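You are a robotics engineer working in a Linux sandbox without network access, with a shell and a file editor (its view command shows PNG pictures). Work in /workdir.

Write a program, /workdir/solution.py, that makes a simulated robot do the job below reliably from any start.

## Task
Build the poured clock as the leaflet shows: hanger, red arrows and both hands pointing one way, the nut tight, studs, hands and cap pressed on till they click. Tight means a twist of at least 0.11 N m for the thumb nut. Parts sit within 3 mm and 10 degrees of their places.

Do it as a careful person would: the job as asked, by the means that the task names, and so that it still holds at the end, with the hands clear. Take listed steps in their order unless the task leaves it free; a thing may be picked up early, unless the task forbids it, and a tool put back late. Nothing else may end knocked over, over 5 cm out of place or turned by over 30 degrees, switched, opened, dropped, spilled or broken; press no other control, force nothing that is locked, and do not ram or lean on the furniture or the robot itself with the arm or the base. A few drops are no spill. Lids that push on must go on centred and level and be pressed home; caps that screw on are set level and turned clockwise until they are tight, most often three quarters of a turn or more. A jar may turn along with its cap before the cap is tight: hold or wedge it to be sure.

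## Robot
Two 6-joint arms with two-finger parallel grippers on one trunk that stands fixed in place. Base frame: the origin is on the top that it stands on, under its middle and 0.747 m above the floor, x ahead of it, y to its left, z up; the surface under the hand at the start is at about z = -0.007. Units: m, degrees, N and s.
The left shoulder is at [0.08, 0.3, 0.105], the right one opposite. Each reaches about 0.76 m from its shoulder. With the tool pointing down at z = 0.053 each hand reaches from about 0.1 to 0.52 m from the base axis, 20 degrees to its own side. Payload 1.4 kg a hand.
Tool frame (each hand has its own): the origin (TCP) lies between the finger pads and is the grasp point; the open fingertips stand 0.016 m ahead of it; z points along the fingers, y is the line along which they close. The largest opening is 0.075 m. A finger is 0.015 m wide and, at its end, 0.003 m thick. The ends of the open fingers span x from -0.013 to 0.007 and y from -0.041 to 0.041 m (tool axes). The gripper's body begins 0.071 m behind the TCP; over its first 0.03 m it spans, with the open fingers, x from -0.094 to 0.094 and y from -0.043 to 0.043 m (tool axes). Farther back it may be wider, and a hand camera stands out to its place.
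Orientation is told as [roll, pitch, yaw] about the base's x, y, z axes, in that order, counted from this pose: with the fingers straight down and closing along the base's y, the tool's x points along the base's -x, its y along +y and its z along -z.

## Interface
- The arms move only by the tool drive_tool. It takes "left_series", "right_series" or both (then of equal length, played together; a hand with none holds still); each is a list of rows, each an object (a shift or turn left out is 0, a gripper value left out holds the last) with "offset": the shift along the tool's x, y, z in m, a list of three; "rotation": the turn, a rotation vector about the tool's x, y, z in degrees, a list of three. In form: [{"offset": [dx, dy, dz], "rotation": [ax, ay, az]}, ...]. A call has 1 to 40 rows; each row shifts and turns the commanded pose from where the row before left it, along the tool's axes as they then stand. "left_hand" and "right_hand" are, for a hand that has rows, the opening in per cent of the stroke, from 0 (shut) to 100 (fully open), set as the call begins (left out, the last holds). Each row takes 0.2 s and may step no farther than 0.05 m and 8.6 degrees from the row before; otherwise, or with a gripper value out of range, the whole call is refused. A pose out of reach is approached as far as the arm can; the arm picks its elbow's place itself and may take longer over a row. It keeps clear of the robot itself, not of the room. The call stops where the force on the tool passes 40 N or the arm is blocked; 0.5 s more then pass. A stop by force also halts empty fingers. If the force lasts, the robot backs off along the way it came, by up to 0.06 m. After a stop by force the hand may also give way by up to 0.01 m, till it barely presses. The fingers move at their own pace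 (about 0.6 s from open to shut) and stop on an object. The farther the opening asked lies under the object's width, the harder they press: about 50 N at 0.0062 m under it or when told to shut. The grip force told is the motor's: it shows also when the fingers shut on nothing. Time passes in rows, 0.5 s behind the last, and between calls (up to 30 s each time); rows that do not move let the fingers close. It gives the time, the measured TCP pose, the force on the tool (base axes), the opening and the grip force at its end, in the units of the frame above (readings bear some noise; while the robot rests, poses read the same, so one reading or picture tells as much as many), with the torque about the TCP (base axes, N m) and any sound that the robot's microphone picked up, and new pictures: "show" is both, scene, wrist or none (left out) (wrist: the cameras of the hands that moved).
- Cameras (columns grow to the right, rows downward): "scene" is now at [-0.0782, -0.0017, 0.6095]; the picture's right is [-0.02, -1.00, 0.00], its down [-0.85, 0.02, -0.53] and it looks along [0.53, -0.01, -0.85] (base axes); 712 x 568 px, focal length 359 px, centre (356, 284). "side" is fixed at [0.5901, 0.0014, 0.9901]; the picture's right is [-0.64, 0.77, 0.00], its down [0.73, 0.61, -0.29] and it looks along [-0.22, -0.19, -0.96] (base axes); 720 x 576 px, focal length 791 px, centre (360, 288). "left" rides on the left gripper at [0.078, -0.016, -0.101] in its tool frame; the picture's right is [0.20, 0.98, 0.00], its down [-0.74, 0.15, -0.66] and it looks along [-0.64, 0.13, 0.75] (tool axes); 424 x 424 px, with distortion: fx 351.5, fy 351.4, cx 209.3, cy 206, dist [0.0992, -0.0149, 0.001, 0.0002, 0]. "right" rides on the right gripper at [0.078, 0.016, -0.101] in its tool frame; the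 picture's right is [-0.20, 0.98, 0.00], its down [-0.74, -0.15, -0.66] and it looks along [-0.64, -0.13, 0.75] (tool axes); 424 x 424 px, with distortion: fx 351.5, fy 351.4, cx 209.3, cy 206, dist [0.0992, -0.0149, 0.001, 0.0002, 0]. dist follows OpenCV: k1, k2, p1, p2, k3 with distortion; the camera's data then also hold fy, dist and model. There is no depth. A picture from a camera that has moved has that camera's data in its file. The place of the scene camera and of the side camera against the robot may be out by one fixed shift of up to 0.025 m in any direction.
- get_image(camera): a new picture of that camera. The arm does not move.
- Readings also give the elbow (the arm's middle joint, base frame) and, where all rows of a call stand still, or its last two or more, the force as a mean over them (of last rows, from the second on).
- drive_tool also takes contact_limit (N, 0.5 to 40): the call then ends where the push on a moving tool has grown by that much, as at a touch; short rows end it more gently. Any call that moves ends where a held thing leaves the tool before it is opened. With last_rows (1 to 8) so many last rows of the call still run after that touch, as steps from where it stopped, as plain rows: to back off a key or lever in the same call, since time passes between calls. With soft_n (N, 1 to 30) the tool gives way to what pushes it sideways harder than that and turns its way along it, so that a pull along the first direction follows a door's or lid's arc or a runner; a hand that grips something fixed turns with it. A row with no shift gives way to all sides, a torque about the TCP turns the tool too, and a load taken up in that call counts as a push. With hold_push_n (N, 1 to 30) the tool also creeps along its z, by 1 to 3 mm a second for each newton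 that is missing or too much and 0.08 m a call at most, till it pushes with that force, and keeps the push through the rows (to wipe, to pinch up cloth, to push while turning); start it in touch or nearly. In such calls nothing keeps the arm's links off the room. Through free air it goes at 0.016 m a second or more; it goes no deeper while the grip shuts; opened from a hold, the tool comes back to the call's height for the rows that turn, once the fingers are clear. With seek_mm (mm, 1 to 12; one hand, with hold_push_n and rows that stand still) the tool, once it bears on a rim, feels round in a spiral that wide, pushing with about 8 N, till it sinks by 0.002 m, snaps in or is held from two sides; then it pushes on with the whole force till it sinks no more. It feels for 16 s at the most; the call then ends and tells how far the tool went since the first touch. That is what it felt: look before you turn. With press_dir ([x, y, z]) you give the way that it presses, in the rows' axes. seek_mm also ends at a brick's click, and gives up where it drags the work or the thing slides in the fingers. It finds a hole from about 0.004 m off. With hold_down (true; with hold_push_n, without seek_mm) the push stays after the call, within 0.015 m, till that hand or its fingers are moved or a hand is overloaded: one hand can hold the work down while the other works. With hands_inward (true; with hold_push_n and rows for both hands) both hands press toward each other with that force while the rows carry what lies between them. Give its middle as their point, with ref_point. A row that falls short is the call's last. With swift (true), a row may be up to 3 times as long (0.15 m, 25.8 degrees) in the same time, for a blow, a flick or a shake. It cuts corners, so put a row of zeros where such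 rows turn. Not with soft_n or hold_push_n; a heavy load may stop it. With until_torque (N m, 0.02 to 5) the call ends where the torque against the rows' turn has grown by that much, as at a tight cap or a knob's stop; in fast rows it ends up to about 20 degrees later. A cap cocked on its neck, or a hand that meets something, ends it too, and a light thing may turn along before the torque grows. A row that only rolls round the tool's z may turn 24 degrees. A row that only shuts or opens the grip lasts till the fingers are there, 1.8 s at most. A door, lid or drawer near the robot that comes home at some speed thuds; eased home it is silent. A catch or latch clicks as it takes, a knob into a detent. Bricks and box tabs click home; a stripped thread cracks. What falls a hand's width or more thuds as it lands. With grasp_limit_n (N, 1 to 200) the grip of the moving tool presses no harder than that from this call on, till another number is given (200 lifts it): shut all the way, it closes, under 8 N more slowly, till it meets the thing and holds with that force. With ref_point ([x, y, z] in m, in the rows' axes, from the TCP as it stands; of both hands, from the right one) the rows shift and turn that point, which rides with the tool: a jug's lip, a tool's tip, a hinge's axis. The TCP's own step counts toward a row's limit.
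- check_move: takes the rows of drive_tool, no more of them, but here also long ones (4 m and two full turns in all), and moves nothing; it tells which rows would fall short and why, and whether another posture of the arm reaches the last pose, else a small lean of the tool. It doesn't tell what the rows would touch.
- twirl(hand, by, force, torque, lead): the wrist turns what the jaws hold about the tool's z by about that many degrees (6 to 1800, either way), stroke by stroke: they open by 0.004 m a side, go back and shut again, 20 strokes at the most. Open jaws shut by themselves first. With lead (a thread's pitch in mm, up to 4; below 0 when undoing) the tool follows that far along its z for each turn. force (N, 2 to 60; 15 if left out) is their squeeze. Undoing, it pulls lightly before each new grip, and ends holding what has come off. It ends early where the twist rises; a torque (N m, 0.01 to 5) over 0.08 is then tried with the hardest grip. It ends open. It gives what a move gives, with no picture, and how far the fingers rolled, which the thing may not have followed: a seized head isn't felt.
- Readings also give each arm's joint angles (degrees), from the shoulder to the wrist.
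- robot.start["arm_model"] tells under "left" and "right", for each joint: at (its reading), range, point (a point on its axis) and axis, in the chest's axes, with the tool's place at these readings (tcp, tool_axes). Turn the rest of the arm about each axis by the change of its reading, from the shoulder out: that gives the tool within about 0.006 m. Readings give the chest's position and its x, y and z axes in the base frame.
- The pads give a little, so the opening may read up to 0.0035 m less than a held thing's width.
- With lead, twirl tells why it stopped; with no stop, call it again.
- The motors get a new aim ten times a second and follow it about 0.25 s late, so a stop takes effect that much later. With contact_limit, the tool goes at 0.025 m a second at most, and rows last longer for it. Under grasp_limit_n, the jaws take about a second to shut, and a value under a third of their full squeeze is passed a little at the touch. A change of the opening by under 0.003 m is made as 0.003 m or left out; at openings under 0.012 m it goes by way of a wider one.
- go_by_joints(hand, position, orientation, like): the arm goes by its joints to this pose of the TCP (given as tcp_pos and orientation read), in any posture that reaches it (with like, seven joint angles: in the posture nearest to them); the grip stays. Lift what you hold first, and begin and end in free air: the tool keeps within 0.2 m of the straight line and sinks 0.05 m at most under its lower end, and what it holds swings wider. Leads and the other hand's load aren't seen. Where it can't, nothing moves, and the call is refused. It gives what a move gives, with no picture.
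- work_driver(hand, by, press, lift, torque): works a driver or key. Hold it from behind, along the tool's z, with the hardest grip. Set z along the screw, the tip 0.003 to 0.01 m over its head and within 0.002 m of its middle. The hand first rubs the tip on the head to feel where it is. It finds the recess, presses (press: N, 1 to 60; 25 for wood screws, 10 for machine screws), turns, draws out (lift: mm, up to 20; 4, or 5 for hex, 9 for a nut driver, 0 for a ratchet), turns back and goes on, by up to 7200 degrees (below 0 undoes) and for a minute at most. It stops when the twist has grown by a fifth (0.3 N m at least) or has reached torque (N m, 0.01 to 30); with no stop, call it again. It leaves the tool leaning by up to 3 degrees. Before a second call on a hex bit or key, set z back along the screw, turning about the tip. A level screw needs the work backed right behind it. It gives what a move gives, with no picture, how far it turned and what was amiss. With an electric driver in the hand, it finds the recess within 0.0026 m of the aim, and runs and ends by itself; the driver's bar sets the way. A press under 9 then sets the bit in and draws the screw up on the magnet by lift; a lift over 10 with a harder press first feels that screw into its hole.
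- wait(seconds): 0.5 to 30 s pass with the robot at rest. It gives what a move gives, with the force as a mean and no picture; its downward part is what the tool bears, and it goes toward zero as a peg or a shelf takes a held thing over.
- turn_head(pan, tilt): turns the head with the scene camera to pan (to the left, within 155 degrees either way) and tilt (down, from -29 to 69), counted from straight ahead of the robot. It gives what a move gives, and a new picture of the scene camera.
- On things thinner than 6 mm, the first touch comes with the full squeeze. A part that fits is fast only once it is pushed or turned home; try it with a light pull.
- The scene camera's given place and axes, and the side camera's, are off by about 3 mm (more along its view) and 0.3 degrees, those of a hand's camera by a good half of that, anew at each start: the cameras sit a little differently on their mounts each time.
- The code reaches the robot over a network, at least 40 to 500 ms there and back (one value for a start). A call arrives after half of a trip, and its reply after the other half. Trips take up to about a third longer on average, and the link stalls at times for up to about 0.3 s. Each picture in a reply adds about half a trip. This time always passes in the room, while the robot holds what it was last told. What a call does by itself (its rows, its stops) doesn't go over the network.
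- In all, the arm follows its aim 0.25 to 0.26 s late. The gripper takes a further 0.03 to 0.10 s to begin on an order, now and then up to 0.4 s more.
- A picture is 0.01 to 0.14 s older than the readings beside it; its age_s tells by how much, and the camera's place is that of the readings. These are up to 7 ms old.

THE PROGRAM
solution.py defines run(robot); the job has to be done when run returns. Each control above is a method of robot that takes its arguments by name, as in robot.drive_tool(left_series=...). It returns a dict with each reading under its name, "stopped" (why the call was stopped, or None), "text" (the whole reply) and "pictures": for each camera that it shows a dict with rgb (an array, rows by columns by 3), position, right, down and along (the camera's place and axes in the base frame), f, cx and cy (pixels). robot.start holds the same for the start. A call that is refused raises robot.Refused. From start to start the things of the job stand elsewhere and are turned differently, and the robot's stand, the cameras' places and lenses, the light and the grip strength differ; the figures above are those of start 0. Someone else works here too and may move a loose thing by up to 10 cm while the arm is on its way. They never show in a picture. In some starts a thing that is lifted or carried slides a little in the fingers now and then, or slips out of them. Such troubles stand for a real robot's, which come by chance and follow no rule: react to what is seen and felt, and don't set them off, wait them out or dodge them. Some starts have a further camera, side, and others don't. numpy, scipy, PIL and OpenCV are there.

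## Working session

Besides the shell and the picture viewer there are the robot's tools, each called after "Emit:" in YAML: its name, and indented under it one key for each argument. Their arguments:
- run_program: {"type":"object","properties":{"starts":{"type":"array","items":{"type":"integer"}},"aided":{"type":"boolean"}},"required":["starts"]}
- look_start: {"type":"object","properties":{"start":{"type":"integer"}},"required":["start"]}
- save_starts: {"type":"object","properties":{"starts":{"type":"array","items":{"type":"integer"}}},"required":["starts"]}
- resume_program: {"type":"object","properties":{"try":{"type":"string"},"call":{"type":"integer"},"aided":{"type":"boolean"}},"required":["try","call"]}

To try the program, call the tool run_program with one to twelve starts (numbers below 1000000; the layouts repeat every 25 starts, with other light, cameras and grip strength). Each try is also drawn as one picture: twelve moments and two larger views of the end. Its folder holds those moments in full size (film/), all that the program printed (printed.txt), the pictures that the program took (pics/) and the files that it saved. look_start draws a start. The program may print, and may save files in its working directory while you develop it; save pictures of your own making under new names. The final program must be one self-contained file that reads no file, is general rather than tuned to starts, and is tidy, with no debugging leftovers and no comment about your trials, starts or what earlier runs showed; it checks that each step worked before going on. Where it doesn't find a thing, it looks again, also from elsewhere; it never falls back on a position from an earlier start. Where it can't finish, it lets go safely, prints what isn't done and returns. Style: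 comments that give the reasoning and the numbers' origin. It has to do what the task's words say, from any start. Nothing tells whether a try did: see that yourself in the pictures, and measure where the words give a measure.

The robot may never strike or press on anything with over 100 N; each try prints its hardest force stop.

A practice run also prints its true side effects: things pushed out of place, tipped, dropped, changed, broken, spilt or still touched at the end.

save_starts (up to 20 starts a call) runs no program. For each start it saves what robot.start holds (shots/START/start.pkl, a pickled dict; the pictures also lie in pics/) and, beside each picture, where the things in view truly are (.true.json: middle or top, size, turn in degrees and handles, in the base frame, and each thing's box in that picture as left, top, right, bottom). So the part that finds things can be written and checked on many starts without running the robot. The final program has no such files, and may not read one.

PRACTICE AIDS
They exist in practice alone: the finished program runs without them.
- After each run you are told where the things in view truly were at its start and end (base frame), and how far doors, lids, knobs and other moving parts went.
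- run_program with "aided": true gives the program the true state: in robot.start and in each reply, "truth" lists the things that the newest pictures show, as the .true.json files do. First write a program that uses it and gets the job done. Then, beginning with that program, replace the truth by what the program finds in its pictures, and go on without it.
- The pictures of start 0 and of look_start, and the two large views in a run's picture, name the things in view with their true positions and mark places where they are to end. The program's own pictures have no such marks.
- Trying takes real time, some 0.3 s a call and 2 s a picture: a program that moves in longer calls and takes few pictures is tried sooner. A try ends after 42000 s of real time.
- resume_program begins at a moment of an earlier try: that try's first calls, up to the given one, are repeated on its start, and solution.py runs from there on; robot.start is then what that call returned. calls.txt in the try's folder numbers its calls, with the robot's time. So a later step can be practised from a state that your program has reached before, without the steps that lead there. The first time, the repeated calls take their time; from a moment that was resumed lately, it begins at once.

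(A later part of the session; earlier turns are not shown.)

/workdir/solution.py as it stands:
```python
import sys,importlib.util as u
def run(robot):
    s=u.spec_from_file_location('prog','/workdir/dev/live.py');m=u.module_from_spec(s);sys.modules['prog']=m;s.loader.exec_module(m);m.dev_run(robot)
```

Emit:
run_program:
  starts: [141,45,70,97,99,63,117,15,26,27]
  aided: true

```text
start 141: the program ran to its end; ended at 998 s after 689 calls; force stops 0; side effects: none; picture: runs/077_start141/film.png
truly, at the start (base frame, m): clock holder middle [0.387, 0.133, 0.009], turned -84.0 degrees; clock movement middle [0.242, 0.081, 0.021], turned 8.0 degrees; steel hanger middle [0.519, -0.119, 0.011], turned -82.0 degrees; rubber washer middle [0.381, -0.138, 0.012], turned -172.0 degrees; poured dial middle [0.344, 0.349, 0.03], turned -140.0 degrees; steel washer middle [0.388, -0.187, 0.011], turned -172.0 degrees; thumb nut middle [0.395, -0.237, 0.014], turned -172.0 degrees; hour stud middle [0.243, -0.006, -0.001], turned -111.0 degrees; hour stud middle [0.164, 0.089, -0.001], turned -64.0 degrees; hour stud middle [0.277, -0.02, -0.001], turned -150.0 degrees; hour hand middle [0.545, -0.181, 0.013], turned 98.0 degrees; minute hand middle [0.538, -0.232, 0.013], turned 98.0 degrees; red cap middle [0.312, -0.003, -0.002], turned 158.0 degrees; wooden puck middle [0.344, 0.349, 0.01], turned -180.0 degrees; parts board middle [0.473, -0.185, 0.005], turned -82.0 degrees; leaflet middle [0.656, 0.161, 0.125], turned -89.0 degrees
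truly, at the end (base frame, m): clock holder middle [0.387, 0.133, 0.009], turned -84.0 degrees; clock movement middle [0.375, 0.132, 0.033], turned -83.0 degrees; steel hanger middle [0.398, 0.136, 0.022], turned -84.0 degrees; rubber washer middle [0.374, 0.133, 0.024], turned -154.0 degrees; poured dial middle [0.375, 0.132, 0.028], turned -87.0 degrees; steel washer middle [0.375, 0.132, 0.031], turned -142.0 degrees; thumb nut middle [0.375, 0.132, 0.036], turned -131.0 degrees; hour stud middle [0.435, 0.135, 0.032], turned 109.0 degrees; hour stud middle [0.372, 0.192, 0.033], turned -67.0 degrees; hour stud middle [0.378, 0.072, 0.032], turned -31.0 degrees; hour stud middle [0.315, 0.129, 0.033], turned -127.0 degrees; hour hand middle [0.391, 0.134, 0.046], turned -84.0 degrees; minute hand middle [0.405, 0.136, 0.053], turned -84.0 degrees; red cap middle [0.375, 0.132, 0.062], turned 174.0 degrees; wooden puck middle [0.344, 0.348, 0.01], turned -180.0 degrees; parts board middle [0.473, -0.186, 0.005], turned -82.0 degrees
the movement is not seen where it should be
The clock is built.

start 45: the program ran to its end; ended at 1317 s after 698 calls; force stops 0; side effects: none; picture: runs/077_start45/film.png
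truly, at the start (base frame, m): clock holder middle [0.445, 0.048, 0.007], turned -85.0 degrees; clock movement middle [0.215, 0.31, 0.02], turned 117.0 degrees; steel hanger middle [0.43, -0.136, 0.01], turned -89.0 degrees; rubber washer middle [0.291, -0.139, 0.011], turned -179.0 degrees; poured dial middle [0.435, 0.314, 0.029], turned -117.0 degrees; steel washer middle [0.292, -0.189, 0.01], turned -179.0 degrees; thumb nut middle [0.292, -0.239, 0.013], turned -179.0 degrees; hour stud middle [0.536, -0.093, -0.002], turned -60.0 degrees; hour stud middle [0.372, 0.165, -0.002], turned 157.0 degrees; hour stud middle [0.411, -0.319, -0.002], turned -106.0 degrees; hour stud middle [0.493, -0.118, -0.002], turned 91.0 degrees; hour hand middle [0.449, -0.201, 0.012], turned 91.0 degrees; minute hand middle [0.435, -0.251, 0.012], turned 91.0 degrees; red cap middle [0.272, 0.162, -0.003], turned 64.0 degrees; parts board middle [0.377, -0.197, 0.004], turned -89.0 degrees; leaflet middle [0.673, 0.159, 0.124], turned -88.0 degrees
truly, at the end (base frame, m): clock holder middle [0.445, 0.048, 0.007], turned -85.0 degrees; clock movement middle [0.432, 0.047, 0.032], turned -86.0 degrees; steel hanger middle [0.456, 0.047, 0.021], turned -88.0 degrees; rubber washer middle [0.432, 0.047, 0.023], turned -160.0 degrees; poured dial middle [0.432, 0.047, 0.027], turned -88.0 degrees; steel washer middle [0.432, 0.047, 0.03], turned -162.0 degrees; thumb nut middle [0.432, 0.047, 0.035], turned -156.0 degrees; hour stud middle [0.372, 0.046, 0.031], turned -37.0 degrees; hour stud middle [0.43, 0.107, 0.031], turned 149.0 degrees; hour stud middle [0.492, 0.049, 0.031], turned -28.0 degrees; hour stud middle [0.433, -0.013, 0.031], turned 113.0 degrees; hour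 hand middle [0.448, 0.048, 0.045], turned -86.0 degrees; minute hand middle [0.462, 0.049, 0.052], turned -86.0 degrees; red cap middle [0.432, 0.047, 0.061], turned 169.0 degrees; wooden puck middle [0.435, 0.314, 0.009], turned -157.0 degrees; parts board middle [0.377, -0.197, 0.004], turned -89.0 degrees
a pose is out of the right arm's reach
the right arm stopped: stopped in row 7 (right hand): the held thing left the tool; the commanded pose is now the measured one
the stud has left the fingers
The clock is built.

start 70: the program ran to its end; ended at 926 s after 612 calls; force stops 0; side effects: none; picture: runs/077_start70/film.png
truly, at the start (base frame, m): clock holder middle [0.445, 0.048, 0.008], turned -85.0 degrees; clock movement middle [0.215, 0.31, 0.02], turned 117.0 degrees; steel hanger middle [0.43, -0.136, 0.01], turned -89.0 degrees; rubber washer middle [0.291, -0.139, 0.011], turned -179.0 degrees; poured dial middle [0.435, 0.314, 0.029], turned -117.0 degrees; steel washer middle [0.292, -0.189, 0.01], turned -179.0 degrees; thumb nut middle [0.292, -0.239, 0.013], turned -179.0 degrees; hour stud middle [0.372, 0.165, -0.002], turned 157.0 degrees; hour stud middle [0.411, -0.319, -0.002], turned -106.0 degrees; hour stud middle [0.493, -0.118, -0.002], turned 91.0 degrees; hour hand middle [0.449, -0.201, 0.012], turned 91.0 degrees; minute hand middle [0.435, -0.251, 0.012], turned 91.0 degrees; red cap middle [0.272, 0.162, -0.003], turned 64.0 degrees; wooden puck middle [0.435, 0.314, 0.009], turned -157.0 degrees; parts board middle [0.377, -0.197, 0.004], turned -89.0 degrees; leaflet middle [0.673, 0.159, 0.124], turned -88.0 degrees
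truly, at the end (base frame, m): clock holder middle [0.445, 0.047, 0.008], turned -85.0 degrees; clock movement middle [0.433, 0.046, 0.032], turned -86.0 degrees; steel hanger middle [0.457, 0.047, 0.021], turned -88.0 degrees; rubber washer middle [0.433, 0.046, 0.023], turned -160.0 degrees; poured dial middle [0.433, 0.046, 0.027], turned -88.0 degrees; steel washer middle [0.433, 0.046, 0.03], turned -168.0 degrees; thumb nut middle [0.433, 0.046, 0.035], turned -155.0 degrees; hour stud middle [0.373, 0.044, 0.032], turned -38.0 degrees; hour stud middle [0.431, 0.106, 0.032], turned 150.0 degrees; hour stud middle [0.434, -0.014, 0.032], turned -73.0 degrees; hour stud middle [0.493, 0.048, 0.032], turned 114.0 degrees; hour hand middle [0.449, 0.048, 0.045], turned -85.0 degrees; minute hand middle [0.463, 0.049, 0.052], turned -86.0 degrees; red cap middle [0.433, 0.046, 0.061], turned 170.0 degrees; wooden puck middle [0.435, 0.314, 0.009], turned -157.0 degrees; parts board middle [0.377, -0.197, 0.004], turned -89.0 degrees
The clock is built.

start 97: the program ran to its end; ended at 1225 s after 663 calls; force stops 0; side effects: none; picture: runs/077_start97/film.png
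truly, at the start (base frame, m): clock holder middle [0.453, 0.063, 0.008], turned -98.0 degrees; clock movement middle [0.304, 0.154, 0.02], turned -13.0 degrees; steel hanger middle [0.334, -0.103, 0.01], turned -73.0 degrees; rubber washer middle [0.201, -0.144, 0.011], turned -163.0 degrees; poured dial middle [0.403, 0.314, 0.029], turned -116.0 degrees; steel washer middle [0.215, -0.192, 0.01], turned -163.0 degrees; thumb nut middle [0.23, -0.24, 0.013], turned -163.0 degrees; hour stud middle [0.294, 0.045, -0.002], turned -45.0 degrees; hour stud middle [0.333, -0.269, -0.002], turned 4.0 degrees; hour stud middle [0.353, -0.343, -0.002], turned 129.0 degrees; hour stud middle [0.224, -0.079, -0.002], turned -60.0 degrees; hour hand middle [0.37, -0.16, 0.013], turned 107.0 degrees; minute hand middle [0.371, -0.212, 0.013], turned 107.0 degrees; red cap middle [0.385, 0.239, -0.003], turned 173.0 degrees; wooden puck middle [0.403, 0.314, 0.009], turned -156.0 degrees; parts board middle [0.3, -0.176, 0.004], turned -73.0 degrees
truly, at the end (base frame, m): clock holder middle [0.453, 0.063, 0.008], turned -98.0 degrees; clock movement middle [0.441, 0.065, 0.032], turned -97.0 degrees; steel hanger middle [0.465, 0.06, 0.021], turned -98.0 degrees; rubber washer middle [0.441, 0.064, 0.023], turned -132.0 degrees; poured dial middle [0.441, 0.064, 0.027], turned -100.0 degrees; thumb nut middle [0.441, 0.065, 0.035], turned 179.0 degrees; hour stud middle [0.382, 0.074, 0.032], turned -34.0 degrees; hour stud middle [0.451, 0.123, 0.032], turned 105.0 degrees; hour stud middle [0.5, 0.054, 0.032], turned -180.0 degrees; hour stud middle [0.431, 0.005, 0.032], turned -12.0 degrees; hour hand middle [0.457, 0.062, 0.045], turned -98.0 degrees; minute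 hand middle [0.471, 0.061, 0.052], turned -97.0 degrees; red cap middle [0.441, 0.065, 0.061], turned 146.0 degrees; wooden puck middle [0.403, 0.314, 0.009], turned -156.0 degrees; parts board middle [0.3, -0.176, 0.004], turned -73.0 degrees
the stud is not seen where it should be
The clock is built.

start 99: the program ran to its end; ended at 1001 s after 660 calls; force stops 0; side effects: none; picture: runs/077_start99/film.png
truly, at the start (base frame, m): clock holder middle [0.33, 0.068, 0.013], turned -89.0 degrees; clock movement middle [0.178, 0.04, 0.025], turned -99.0 degrees; steel hanger middle [0.302, -0.122, 0.015], turned -97.0 degrees; rubber washer middle [0.164, -0.105, 0.016], turned 173.0 degrees; poured dial middle [0.354, 0.282, 0.034], turned -139.0 degrees; steel washer middle [0.158, -0.155, 0.015], turned 173.0 degrees; thumb nut middle [0.152, -0.205, 0.018], turned 173.0 degrees; hour stud middle [0.474, -0.12, 0.003], turned -106.0 degrees; hour stud middle [0.089, 0.036, 0.003], turned -79.0 degrees; hour hand middle [0.312, -0.188, 0.018], turned 83.0 degrees; minute hand middle [0.292, -0.236, 0.018], turned 83.0 degrees; red cap middle [0.209, 0.26, 0.002], turned -178.0 degrees; wooden puck middle [0.354, 0.282, 0.014], turned -179.0 degrees; parts board middle [0.241, -0.175, 0.009], turned -97.0 degrees; leaflet middle [0.6, 0.053, 0.129], turned -88.0 degrees
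truly, at the end (base frame, m): clock holder middle [0.33, 0.068, 0.013], turned -89.0 degrees; clock movement middle [0.318, 0.068, 0.037], turned -89.0 degrees; steel hanger middle [0.342, 0.069, 0.026], turned -88.0 degrees; rubber washer middle [0.318, 0.068, 0.028], turned -151.0 degrees; poured dial middle [0.318, 0.068, 0.032], turned -90.0 degrees; steel washer middle [0.318, 0.068, 0.035], turned -155.0 degrees; thumb nut middle [0.318, 0.068, 0.04], turned -41.0 degrees; hour stud middle [0.258, 0.068, 0.037], turned -55.0 degrees; hour stud middle [0.378, 0.067, 0.037], turned -65.0 degrees; hour stud middle [0.318, 0.008, 0.037], turned -13.0 degrees; hour stud middle [0.319, 0.128, 0.037], turned -29.0 degrees; hour hand middle [0.334, 0.068, 0.05], turned -87.0 degrees; minute hand middle [0.348, 0.068, 0.057], turned -89.0 degrees; red cap middle [0.318, 0.068, 0.066], turned 124.0 degrees; wooden puck middle [0.354, 0.281, 0.014], turned -179.0 degrees; parts board middle [0.241, -0.175, 0.009], turned -97.0 degrees
The clock is built.

start 63: the program ran to its end; ended at 1203 s after 762 calls; force stops 0; side effects: none; picture: runs/077_start63/film.png
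truly, at the start (base frame, m): clock holder middle [0.43, -0.268, 0.012], turned 122.0 degrees; clock movement middle [0.299, -0.44, 0.024], turned -75.0 degrees; steel hanger middle [0.607, -0.345, 0.014], turned -48.0 degrees; rubber washer middle [0.504, -0.438, 0.015], turned -138.0 degrees; poured dial middle [0.344, -0.052, 0.033], turned -118.0 degrees; steel washer middle [0.537, -0.476, 0.014], turned -138.0 degrees; thumb nut middle [0.571, -0.513, 0.017], turned -138.0 degrees; hour stud middle [0.723, -0.303, 0.002], turned -138.0 degrees; hour stud middle [0.326, -0.341, 0.002], turned 130.0 degrees; hour stud middle [0.746, -0.323, 0.002], turned -153.0 degrees; hour stud middle [0.612, -0.521, 0.01], turned -148.0 degrees; hour hand middle [0.664, -0.382, 0.017], turned 132.0 degrees; minute hand middle [0.687, -0.429, 0.017], turned 132.0 degrees; red cap middle [0.296, -0.171, 0.001], turned -84.0 degrees; wooden puck middle [0.344, -0.052, 0.013], turned -158.0 degrees
truly, at the end (base frame, m): clock holder middle [0.43, -0.268, 0.012], turned 122.0 degrees; clock movement middle [0.442, -0.262, 0.036], turned 122.0 degrees; steel hanger middle [0.422, -0.276, 0.025], turned 124.0 degrees; rubber washer middle [0.442, -0.262, 0.027], turned -113.0 degrees; poured dial middle [0.441, -0.261, 0.031], turned 121.0 degrees; steel washer middle [0.442, -0.261, 0.034], turned -114.0 degrees; thumb nut middle [0.442, -0.262, 0.039], turned -120.0 degrees; hour stud middle [0.41, -0.21, 0.036], turned -125.0 degrees; hour stud middle [0.39, -0.293, 0.036], turned 142.0 degrees; hour stud middle [0.472, -0.313, 0.036], turned -123.0 degrees; hour stud middle [0.492, -0.23, 0.036], turned 161.0 degrees; hour hand middle [0.428, -0.27, 0.049], turned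 120.0 degrees; minute hand middle [0.415, -0.277, 0.056], turned 119.0 degrees
The clock is built.

start 117: the program ran to its end; ended at 1153 s after 582 calls; force stops 0; side effects: none; picture: runs/077_start117/film.png
truly, at the start (base frame, m): clock holder middle [0.426, -0.203, 0.011], turned -122.0 degrees; clock movement middle [0.332, -0.337, 0.023], turned 31.0 degrees; steel hanger middle [0.633, -0.26, 0.013], turned -46.0 degrees; rubber washer middle [0.532, -0.356, 0.014], turned -136.0 degrees; poured dial middle [0.213, -0.05, 0.032], turned -82.0 degrees; steel washer middle [0.567, -0.392, 0.013], turned -136.0 degrees; thumb nut middle [0.601, -0.428, 0.016], turned -136.0 degrees; hour stud middle [0.7, -0.396, 0.009], turned -18.0 degrees; hour stud middle [0.6, -0.161, 0.001], turned 13.0 degrees; hour stud middle [0.493, -0.337, 0.001], turned -76.0 degrees; hour stud middle [0.717, -0.476, 0.001], turned -76.0 degrees; hour hand middle [0.691, -0.295, 0.016], turned 134.0 degrees; minute hand middle [0.715, -0.341, 0.016], turned 134.0 degrees; red cap middle [0.399, -0.452, 0.0], turned -93.0 degrees; leaflet middle [0.59, 0.014, 0.127], turned -41.0 degrees
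truly, at the end (base frame, m): clock holder middle [0.426, -0.203, 0.011], turned -122.0 degrees; clock movement middle [0.416, -0.196, 0.035], turned -122.0 degrees; steel hanger middle [0.435, -0.209, 0.024], turned -124.0 degrees; rubber washer middle [0.416, -0.196, 0.026], turned -119.0 degrees; poured dial middle [0.415, -0.196, 0.03], turned -123.0 degrees; steel washer middle [0.416, -0.196, 0.033], turned -117.0 degrees; thumb nut middle [0.416, -0.196, 0.038], turned -106.0 degrees; hour stud middle [0.448, -0.146, 0.035], turned 40.0 degrees; hour stud middle [0.365, -0.164, 0.035], turned 0.0 degrees; hour stud middle [0.383, -0.247, 0.035], turned -59.0 degrees; hour stud middle [0.466, -0.229, 0.035], turned -60.0 degrees; hour hand middle [0.429, -0.205, 0.048], turned -123.0 degrees; minute hand middle [0.441, -0.213, 0.055], turned -122.0 degrees; red cap middle [0.416, -0.196, 0.064], turned -55.0 degrees; wooden puck middle [0.213, -0.051, 0.012], turned -122.0 degrees
a pose is out of the right arm's reach
The clock is built.

start 15: the program ran to its end; ended at 1116 s after 683 calls; force stops 0; side effects: none; picture: runs/077_start15/film.png
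truly, at the start (base frame, m): clock holder middle [0.455, -0.176, 0.015], turned -131.0 degrees; clock movement middle [0.313, -0.241, 0.027], turned -136.0 degrees; steel hanger middle [0.608, -0.267, 0.017], turned -38.0 degrees; rubber washer middle [0.522, -0.377, 0.018], turned -128.0 degrees; poured dial middle [0.26, 0.018, 0.036], turned -64.0 degrees; steel washer middle [0.562, -0.408, 0.017], turned -128.0 degrees; thumb nut middle [0.601, -0.438, 0.021], turned -128.0 degrees; hour stud middle [0.752, -0.44, 0.005], turned -51.0 degrees; hour stud middle [0.625, -0.486, 0.013], turned 173.0 degrees; hour stud middle [0.738, -0.355, 0.005], turned -109.0 degrees; hour hand middle [0.67, -0.293, 0.02], turned 142.0 degrees; minute hand middle [0.701, -0.335, 0.02], turned 142.0 degrees; red cap middle [0.187, -0.229, 0.005], turned -34.0 degrees; parts board middle [0.622, -0.347, 0.011], turned -38.0 degrees; wooden puck middle [0.26, 0.018, 0.016], turned -104.0 degrees; leaflet middle [0.641, -0.028, 0.131], turned -39.0 degrees
truly, at the end (base frame, m): clock holder middle [0.455, -0.176, 0.015], turned -131.0 degrees; clock movement middle [0.446, -0.168, 0.039], turned -132.0 degrees; steel hanger middle [0.464, -0.184, 0.028], turned -134.0 degrees; rubber washer middle [0.445, -0.167, 0.03], turned -104.0 degrees; poured dial middle [0.445, -0.168, 0.034], turned -129.0 degrees; steel washer middle [0.446, -0.168, 0.037], turned -95.0 degrees; thumb nut middle [0.446, -0.168, 0.042], turned -103.0 degrees; hour stud middle [0.407, -0.215, 0.039], turned 24.0 degrees; hour stud middle [0.398, -0.13, 0.039], turned -146.0 degrees; hour stud middle [0.483, -0.121, 0.039], turned -60.0 degrees; hour hand middle [0.458, -0.179, 0.053], turned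 -134.0 degrees; minute hand middle [0.469, -0.188, 0.059], turned -132.0 degrees; red cap middle [0.446, -0.168, 0.069], turned -134.0 degrees
The clock is built.

start 26: the program ran to its end; ended at 1372 s after 849 calls; force stops 0; side effects: none; picture: runs/077_start26/film.png
truly, at the start (base frame, m): clock holder middle [0.33, 0.126, 0.008], turned -28.0 degrees; clock movement middle [0.136, 0.09, 0.02], turned 42.0 degrees; steel hanger middle [0.27, -0.088, 0.01], turned -80.0 degrees; rubber washer middle [0.133, -0.111, 0.011], turned -170.0 degrees; poured dial middle [0.252, 0.389, 0.029], turned -116.0 degrees; steel washer middle [0.142, -0.161, 0.01], turned -170.0 degrees; thumb nut middle [0.15, -0.21, 0.013], turned -170.0 degrees; hour stud middle [0.448, -0.043, -0.002], turned 27.0 degrees; hour stud middle [0.345, -0.11, -0.003], turned -81.0 degrees; hour stud middle [0.153, 0.012, -0.002], turned -6.0 degrees; hour stud middle [0.233, -0.287, -0.002], turned -136.0 degrees; hour hand middle [0.299, -0.149, 0.013], turned 100.0 degrees; minute hand middle [0.293, -0.201, 0.013], turned 100.0 degrees; red cap middle [0.135, 0.195, -0.003], turned 170.0 degrees; leaflet middle [0.568, 0.141, 0.124], turned -84.0 degrees; parts board middle [0.227, -0.156, 0.004], turned -80.0 degrees
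truly, at the end (base frame, m): clock holder middle [0.33, 0.126, 0.008], turned -28.0 degrees; clock movement middle [0.324, 0.115, 0.032], turned -28.0 degrees; steel hanger middle [0.334, 0.137, 0.021], turned -24.0 degrees; rubber washer middle [0.324, 0.115, 0.023], turned -157.0 degrees; poured dial middle [0.324, 0.116, 0.027], turned -29.0 degrees; steel washer middle [0.324, 0.115, 0.03], turned -86.0 degrees; thumb nut middle [0.324, 0.115, 0.035], turned -14.0 degrees; hour stud middle [0.377, 0.087, 0.032], turned 68.0 degrees; hour stud middle [0.353, 0.168, 0.032], turned -97.0 degrees; hour stud middle [0.271, 0.144, 0.032], turned 45.0 degrees; hour stud middle [0.295, 0.063, 0.032], turned -55.0 degrees; hour hand middle [0.332, 0.13, 0.045], turned -27.0 degrees; minute hand middle [0.338, 0.142, 0.052], turned -28.0 degrees; red cap middle [0.324, 0.115, 0.061], turned 162.0 degrees; wooden puck middle [0.252, 0.388, 0.009], turned -156.0 degrees; parts board middle [0.227, -0.156, 0.004], turned -80.0 degrees
the left arm stopped: stopped in row 5 (left hand): the held thing left the tool; the commanded pose is now the measured one
the movement has left the fingers
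The clock is built.

start 27: the program ran to its end; ended at 897 s after 585 calls; force stops 0; side effects: none; picture: runs/077_start27/film.png
truly, at the start (base frame, m): clock holder middle [0.427, 0.157, 0.007], turned -171.0 degrees; clock movement middle [0.168, 0.162, 0.019], turned -47.0 degrees; steel hanger middle [0.454, -0.034, 0.009], turned -79.0 degrees; rubber washer middle [0.318, -0.06, 0.01], turned -169.0 degrees; poured dial middle [0.372, 0.362, 0.028], turned -127.0 degrees; steel washer middle [0.327, -0.109, 0.009], turned -169.0 degrees; thumb nut middle [0.337, -0.159, 0.013], turned -169.0 degrees; hour stud middle [0.164, 0.044, -0.003], turned 60.0 degrees; hour stud middle [0.278, 0.028, -0.003], turned -88.0 degrees; hour stud middle [0.563, -0.126, -0.003], turned 179.0 degrees; hour stud middle [0.423, 0.029, -0.003], turned 87.0 degrees; hour hand middle [0.484, -0.095, 0.012], turned 101.0 degrees; minute hand middle [0.48, -0.146, 0.012], turned 101.0 degrees; red cap middle [0.282, 0.157, -0.003], turned -28.0 degrees; wooden puck middle [0.372, 0.362, 0.008], turned -167.0 degrees; parts board middle [0.413, -0.103, 0.003], turned -79.0 degrees
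truly, at the end (base frame, m): clock holder middle [0.427, 0.157, 0.007], turned -171.0 degrees; clock movement middle [0.425, 0.169, 0.031], turned -171.0 degrees; steel hanger middle [0.429, 0.145, 0.02], turned -170.0 degrees; rubber washer middle [0.425, 0.17, 0.022], turned -135.0 degrees; poured dial middle [0.425, 0.168, 0.026], turned -172.0 degrees; steel washer middle [0.425, 0.169, 0.029], turned -135.0 degrees; thumb nut middle [0.425, 0.169, 0.034], turned -143.0 degrees; hour stud middle [0.434, 0.109, 0.031], turned 99.0 degrees; hour stud middle [0.417, 0.228, 0.031], turned -49.0 degrees; hour stud middle [0.485, 0.177, 0.031], turned -173.0 degrees; hour stud middle [0.366, 0.16, 0.031], turned 107.0 degrees; hour hand middle [0.428, 0.153, 0.045], turned -171.0 degrees; minute hand middle [0.429, 0.139, 0.051], turned -172.0 degrees; red cap middle [0.425, 0.169, 0.061], turned -18.0 degrees; wooden puck middle [0.372, 0.362, 0.008], turned -167.0 degrees
The clock is built.
```

```bash
cd /workdir; wc -l src/*.py; ls runs | tail -5; cat dev/build.py; cat dev/resume.txt 2>/dev/null
```

```text
   142 src/a_base.py
   261 src/b_shapes.py
   111 src/c_belief.py
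   294 src/d_vision.py
   278 src/e_arm.py
   202 src/f_world.py
   216 src/g_motion.py
   240 src/h_search.py
   321 src/i_planning.py
   420 src/j_handling.py
   162 src/k_job.py
  2647 total
077_start45
077_start63
077_start70
077_start97
077_start99
"""python dev/build.py [final] [main file]  ->  solution.py ; always writes dev/prog.py (importable dev build)"""
import glob,sys,re
src='\n\n'.join(open(f).read() for f in sorted(glob.glob('/workdir/src/*.py')))
open('/workdir/dev/prog.py','w').write(src+'\n\n'+open('/workdir/dev/hooks.py').read())
if 'final' in sys.argv:
    open('/workdir/solution.py','w').write(''.join(l for l in src.splitlines(True) if not l.rstrip().endswith('#dev')))
elif len(sys.argv)>1:
    extra=open('/workdir/dev/'+sys.argv[1]).read() if sys.argv[1].endswith('.py') else ''
    open('/workdir/dev/live.py','w').write(open('/workdir/dev/prog.py').read()+'\n'+extra)
    open('/workdir/solution.py','w').write("import sys,importlib.util as u\ndef run(robot):\n    s=u.spec_from_file_location('prog','/workdir/dev/live.py');m=u.module_from_spec(s);sys.modules['prog']=m;s.loader.exec_module(m);m.dev_run(robot)\n")
074_start60 563
```

```bash
cd /workdir; for s in 63 15 97; do echo "== $s"; grep TRUE runs/077_start$s/log.txt | tail -14 | cut -c1-200; done
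```

```text
== 63
   TRUE stud [ 410. -210.   36.] z [29. 42.] yaw -126.0 tilt 0 | est [ 414.1 -209.9   36.9] yaw 41.5 tilt 0.1
   TRUE stud [ 740. -325.   21.] z [12. 30.] yaw -157.0 tilt 19 | est [ 744.2 -323.3   21.6] yaw 0.0 tilt 17.3
   TRUE stud [248.  30.   2.] z [-5.  9.] yaw -66.0 tilt 0 | est [252.   31.4   2.9] yaw 0.0 tilt 0.0
   TRUE stud [248.  30.   2.] z [-5.  9.] yaw -66.0 tilt 0 | est [252.   31.4   2.9] yaw 0.0 tilt 0.0
   TRUE stud [249.  30.  26.] z [19. 33.] yaw -65.0 tilt 0 | est [253.   31.4  27.8] yaw -0.0 tilt 0.3
   TRUE stud [ 471. -312.   36.] z [29. 43.] yaw -123.0 tilt 0 | est [ 476.2 -312.    36.6] yaw -58.7 tilt 0.1
   TRUE stud [ 612. -521.   37.] z [30. 44.] yaw -149.0 tilt 0 | est [ 617.7 -520.6   37.8] yaw 0.1 tilt 1.1
   TRUE stud [ 491. -230.   36.] z [29. 42.] yaw 161.0 tilt 0 | est [ 495.7 -229.2   36.6] yaw -49.4 tilt 0.1
   TRUE hour hand [ 665. -381.   50.] z [47. 54.] yaw 132.0 tilt 0 | est [ 669.3 -379.9   51.3] yaw 131.9 tilt 1.0
   TRUE hour hand [ 427. -269.   49.] z [46. 53.] yaw 120.0 tilt 0 | est [ 431.6 -269.2   50.2] yaw 121.4 tilt 0.1
   TRUE minute hand [ 687. -428.   49.] z [46. 52.] yaw 131.0 tilt 0 | est [ 690.6 -427.6   50.2] yaw 132.1 tilt 1.3
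   TRUE minute hand [ 416. -277.   56.] z [53. 59.] yaw 119.0 tilt 0 | est [ 419.7 -276.    56.7] yaw 120.0 tilt 0.0
   TRUE cap [ 296. -170.   27.] z [21. 33.] yaw -84.0 tilt 0 | est [ 300.2 -168.    26.8] yaw -0.1 tilt 0.2
   TRUE cap [ 442. -262.   65.] z [59. 71.] yaw -103.0 tilt 0 | est [ 445.  -260.2   66.5] yaw -18.3 tilt 0.1
== 15
   TRUE stud [ 667. -493.   29.] z [22. 35.] yaw -32.0 tilt 0 | est [ 671.9 -490.4   26.8] yaw -0.1 tilt 0.2
   TRUE stud [ 493. -205.   39.] z [32. 46.] yaw -11.0 tilt 0 | est [ 497.2 -200.5   37.1] yaw 21.4 tilt 0.1
   TRUE stud [ 738. -354.   28.] z [18. 37.] yaw -102.0 tilt 22 | est [ 744.2 -351.7   25.4] yaw 1.0 tilt 22.3
   TRUE stud [ 216. -335.    5.] z [-4. 13.] yaw -161.0 tilt 92 | est [ 221.5 -330.4    2.7] yaw -69.6 tilt 90.0
   TRUE stud [ 216. -335.    5.] z [-4. 13.] yaw -161.0 tilt 92 | est [ 221.5 -330.4    2.7] yaw -69.6 tilt 90.0
   TRUE stud [ 216. -335.    5.] z [-4. 13.] yaw -161.0 tilt 92 | est [ 222.  -330.5    2.6] yaw -71.9 tilt 90.0
   TRUE stud [ 215. -335.   30.] z [21. 38.] yaw -160.0 tilt 92 | est [ 219.9 -331.1   27.8] yaw -69.7 tilt 90.6
   TRUE stud [ 482. -122.   39.] z [32. 46.] yaw -60.0 tilt 0 | est [ 486.4 -117.6   37.5] yaw 1.8 tilt 0.2
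   TRUE hour hand [ 670. -294.   50.] z [47. 54.] yaw 141.0 tilt 0 | est [ 675.6 -291.    48.7] yaw 142.5 tilt 0.6
   TRUE hour hand [ 458. -180.   53.] z [49. 56.] yaw -133.0 tilt 0 | est [ 462.8 -175.7   50.9] yaw -132.3 tilt 0.2
   TRUE minute hand [ 700. -336.   53.] z [50. 56.] yaw 141.0 tilt 0 | est [ 706.3 -332.7   51.2] yaw 141.1 tilt 2.0
   TRUE minute hand [ 468. -189.   59.] z [56. 62.] yaw -132.0 tilt 0 | est [ 473.6 -184.8   57.4] yaw -131.9 tilt 0.3
   TRUE cap [ 187. -229.   30.] z [24. 36.] yaw -34.0 tilt 0 | est [ 191.9 -225.2   28.1] yaw 0.1 tilt 0.2
   TRUE cap [ 446. -168.   69.] z [63. 75.] yaw -134.0 tilt 0 | est [ 451.3 -164.    67.1] yaw -100.7 tilt 0.1
== 97
   TRUE stud [276. 111.  -2.] z [-11.   6.] yaw -36.0 tilt 92 | est [279.4 110.5  -1.6] yaw -128.4 tilt 90.0
   TRUE stud [276. 111.  -2.] z [-11.   6.] yaw -36.0 tilt 92 | est [279.5 111.1  -1.6] yaw -129.9 tilt 90.1
   TRUE stud [277. 112.  22.] z [14. 31.] yaw -35.0 tilt 92 | est [280.8 111.2  23.1] yaw -129.2 tilt 90.6
   TRUE stud [432.   4.  32.] z [25. 38.] yaw -12.0 tilt 0 | est [435.8   5.   32.7] yaw -38.9 tilt 0.3
   TRUE stud [ 353. -342.   24.] z [17. 31.] yaw 129.0 tilt 1 | est [ 359.5 -342.2   24.8] yaw 0.0 tilt 0.5
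   TRUE stud [501.  53.  32.] z [25. 39.] yaw -180.0 tilt 0 | est [504.7  54.7  33. ] yaw 51.0 tilt 0.3
   TRUE stud [ 333. -269.   23.] z [16. 30.] yaw 4.0 tilt 1 | est [ 338.8 -270.3   24.3] yaw -0.1 tilt 0.4
   TRUE stud [452. 123.  32.] z [25. 39.] yaw 104.0 tilt 0 | est [455.8 123.3  33.3] yaw 100.6 tilt 0.3
   TRUE hour hand [ 371. -160.   44.] z [41. 47.] yaw 107.0 tilt 0 | est [ 375.5 -160.3   45.4] yaw 107.7 tilt 0.5
   TRUE hour hand [457.  62.  45.] z [42. 49.] yaw -98.0 tilt 0 | est [462.2  64.1  46.6] yaw -94.3 tilt 0.2
   TRUE minute hand [ 371. -212.   45.] z [42. 48.] yaw 107.0 tilt 0 | est [ 376.2 -213.2   46.4] yaw 107.0 tilt 0.6
   TRUE minute hand [471.  60.  52.] z [49. 55.] yaw -97.0 tilt 0 | est [476.   61.8  53.4] yaw -96.6 tilt 0.3
   TRUE cap [385. 239.  23.] z [17. 29.] yaw 173.0 tilt 0 | est [388.2 240.   25.1] yaw -0.2 tilt 0.3
   TRUE cap [441.  65.  61.] z [55. 67.] yaw 146.0 tilt 0 | est [445.3  65.4  62.8] yaw -27.5 tilt 0.1
```

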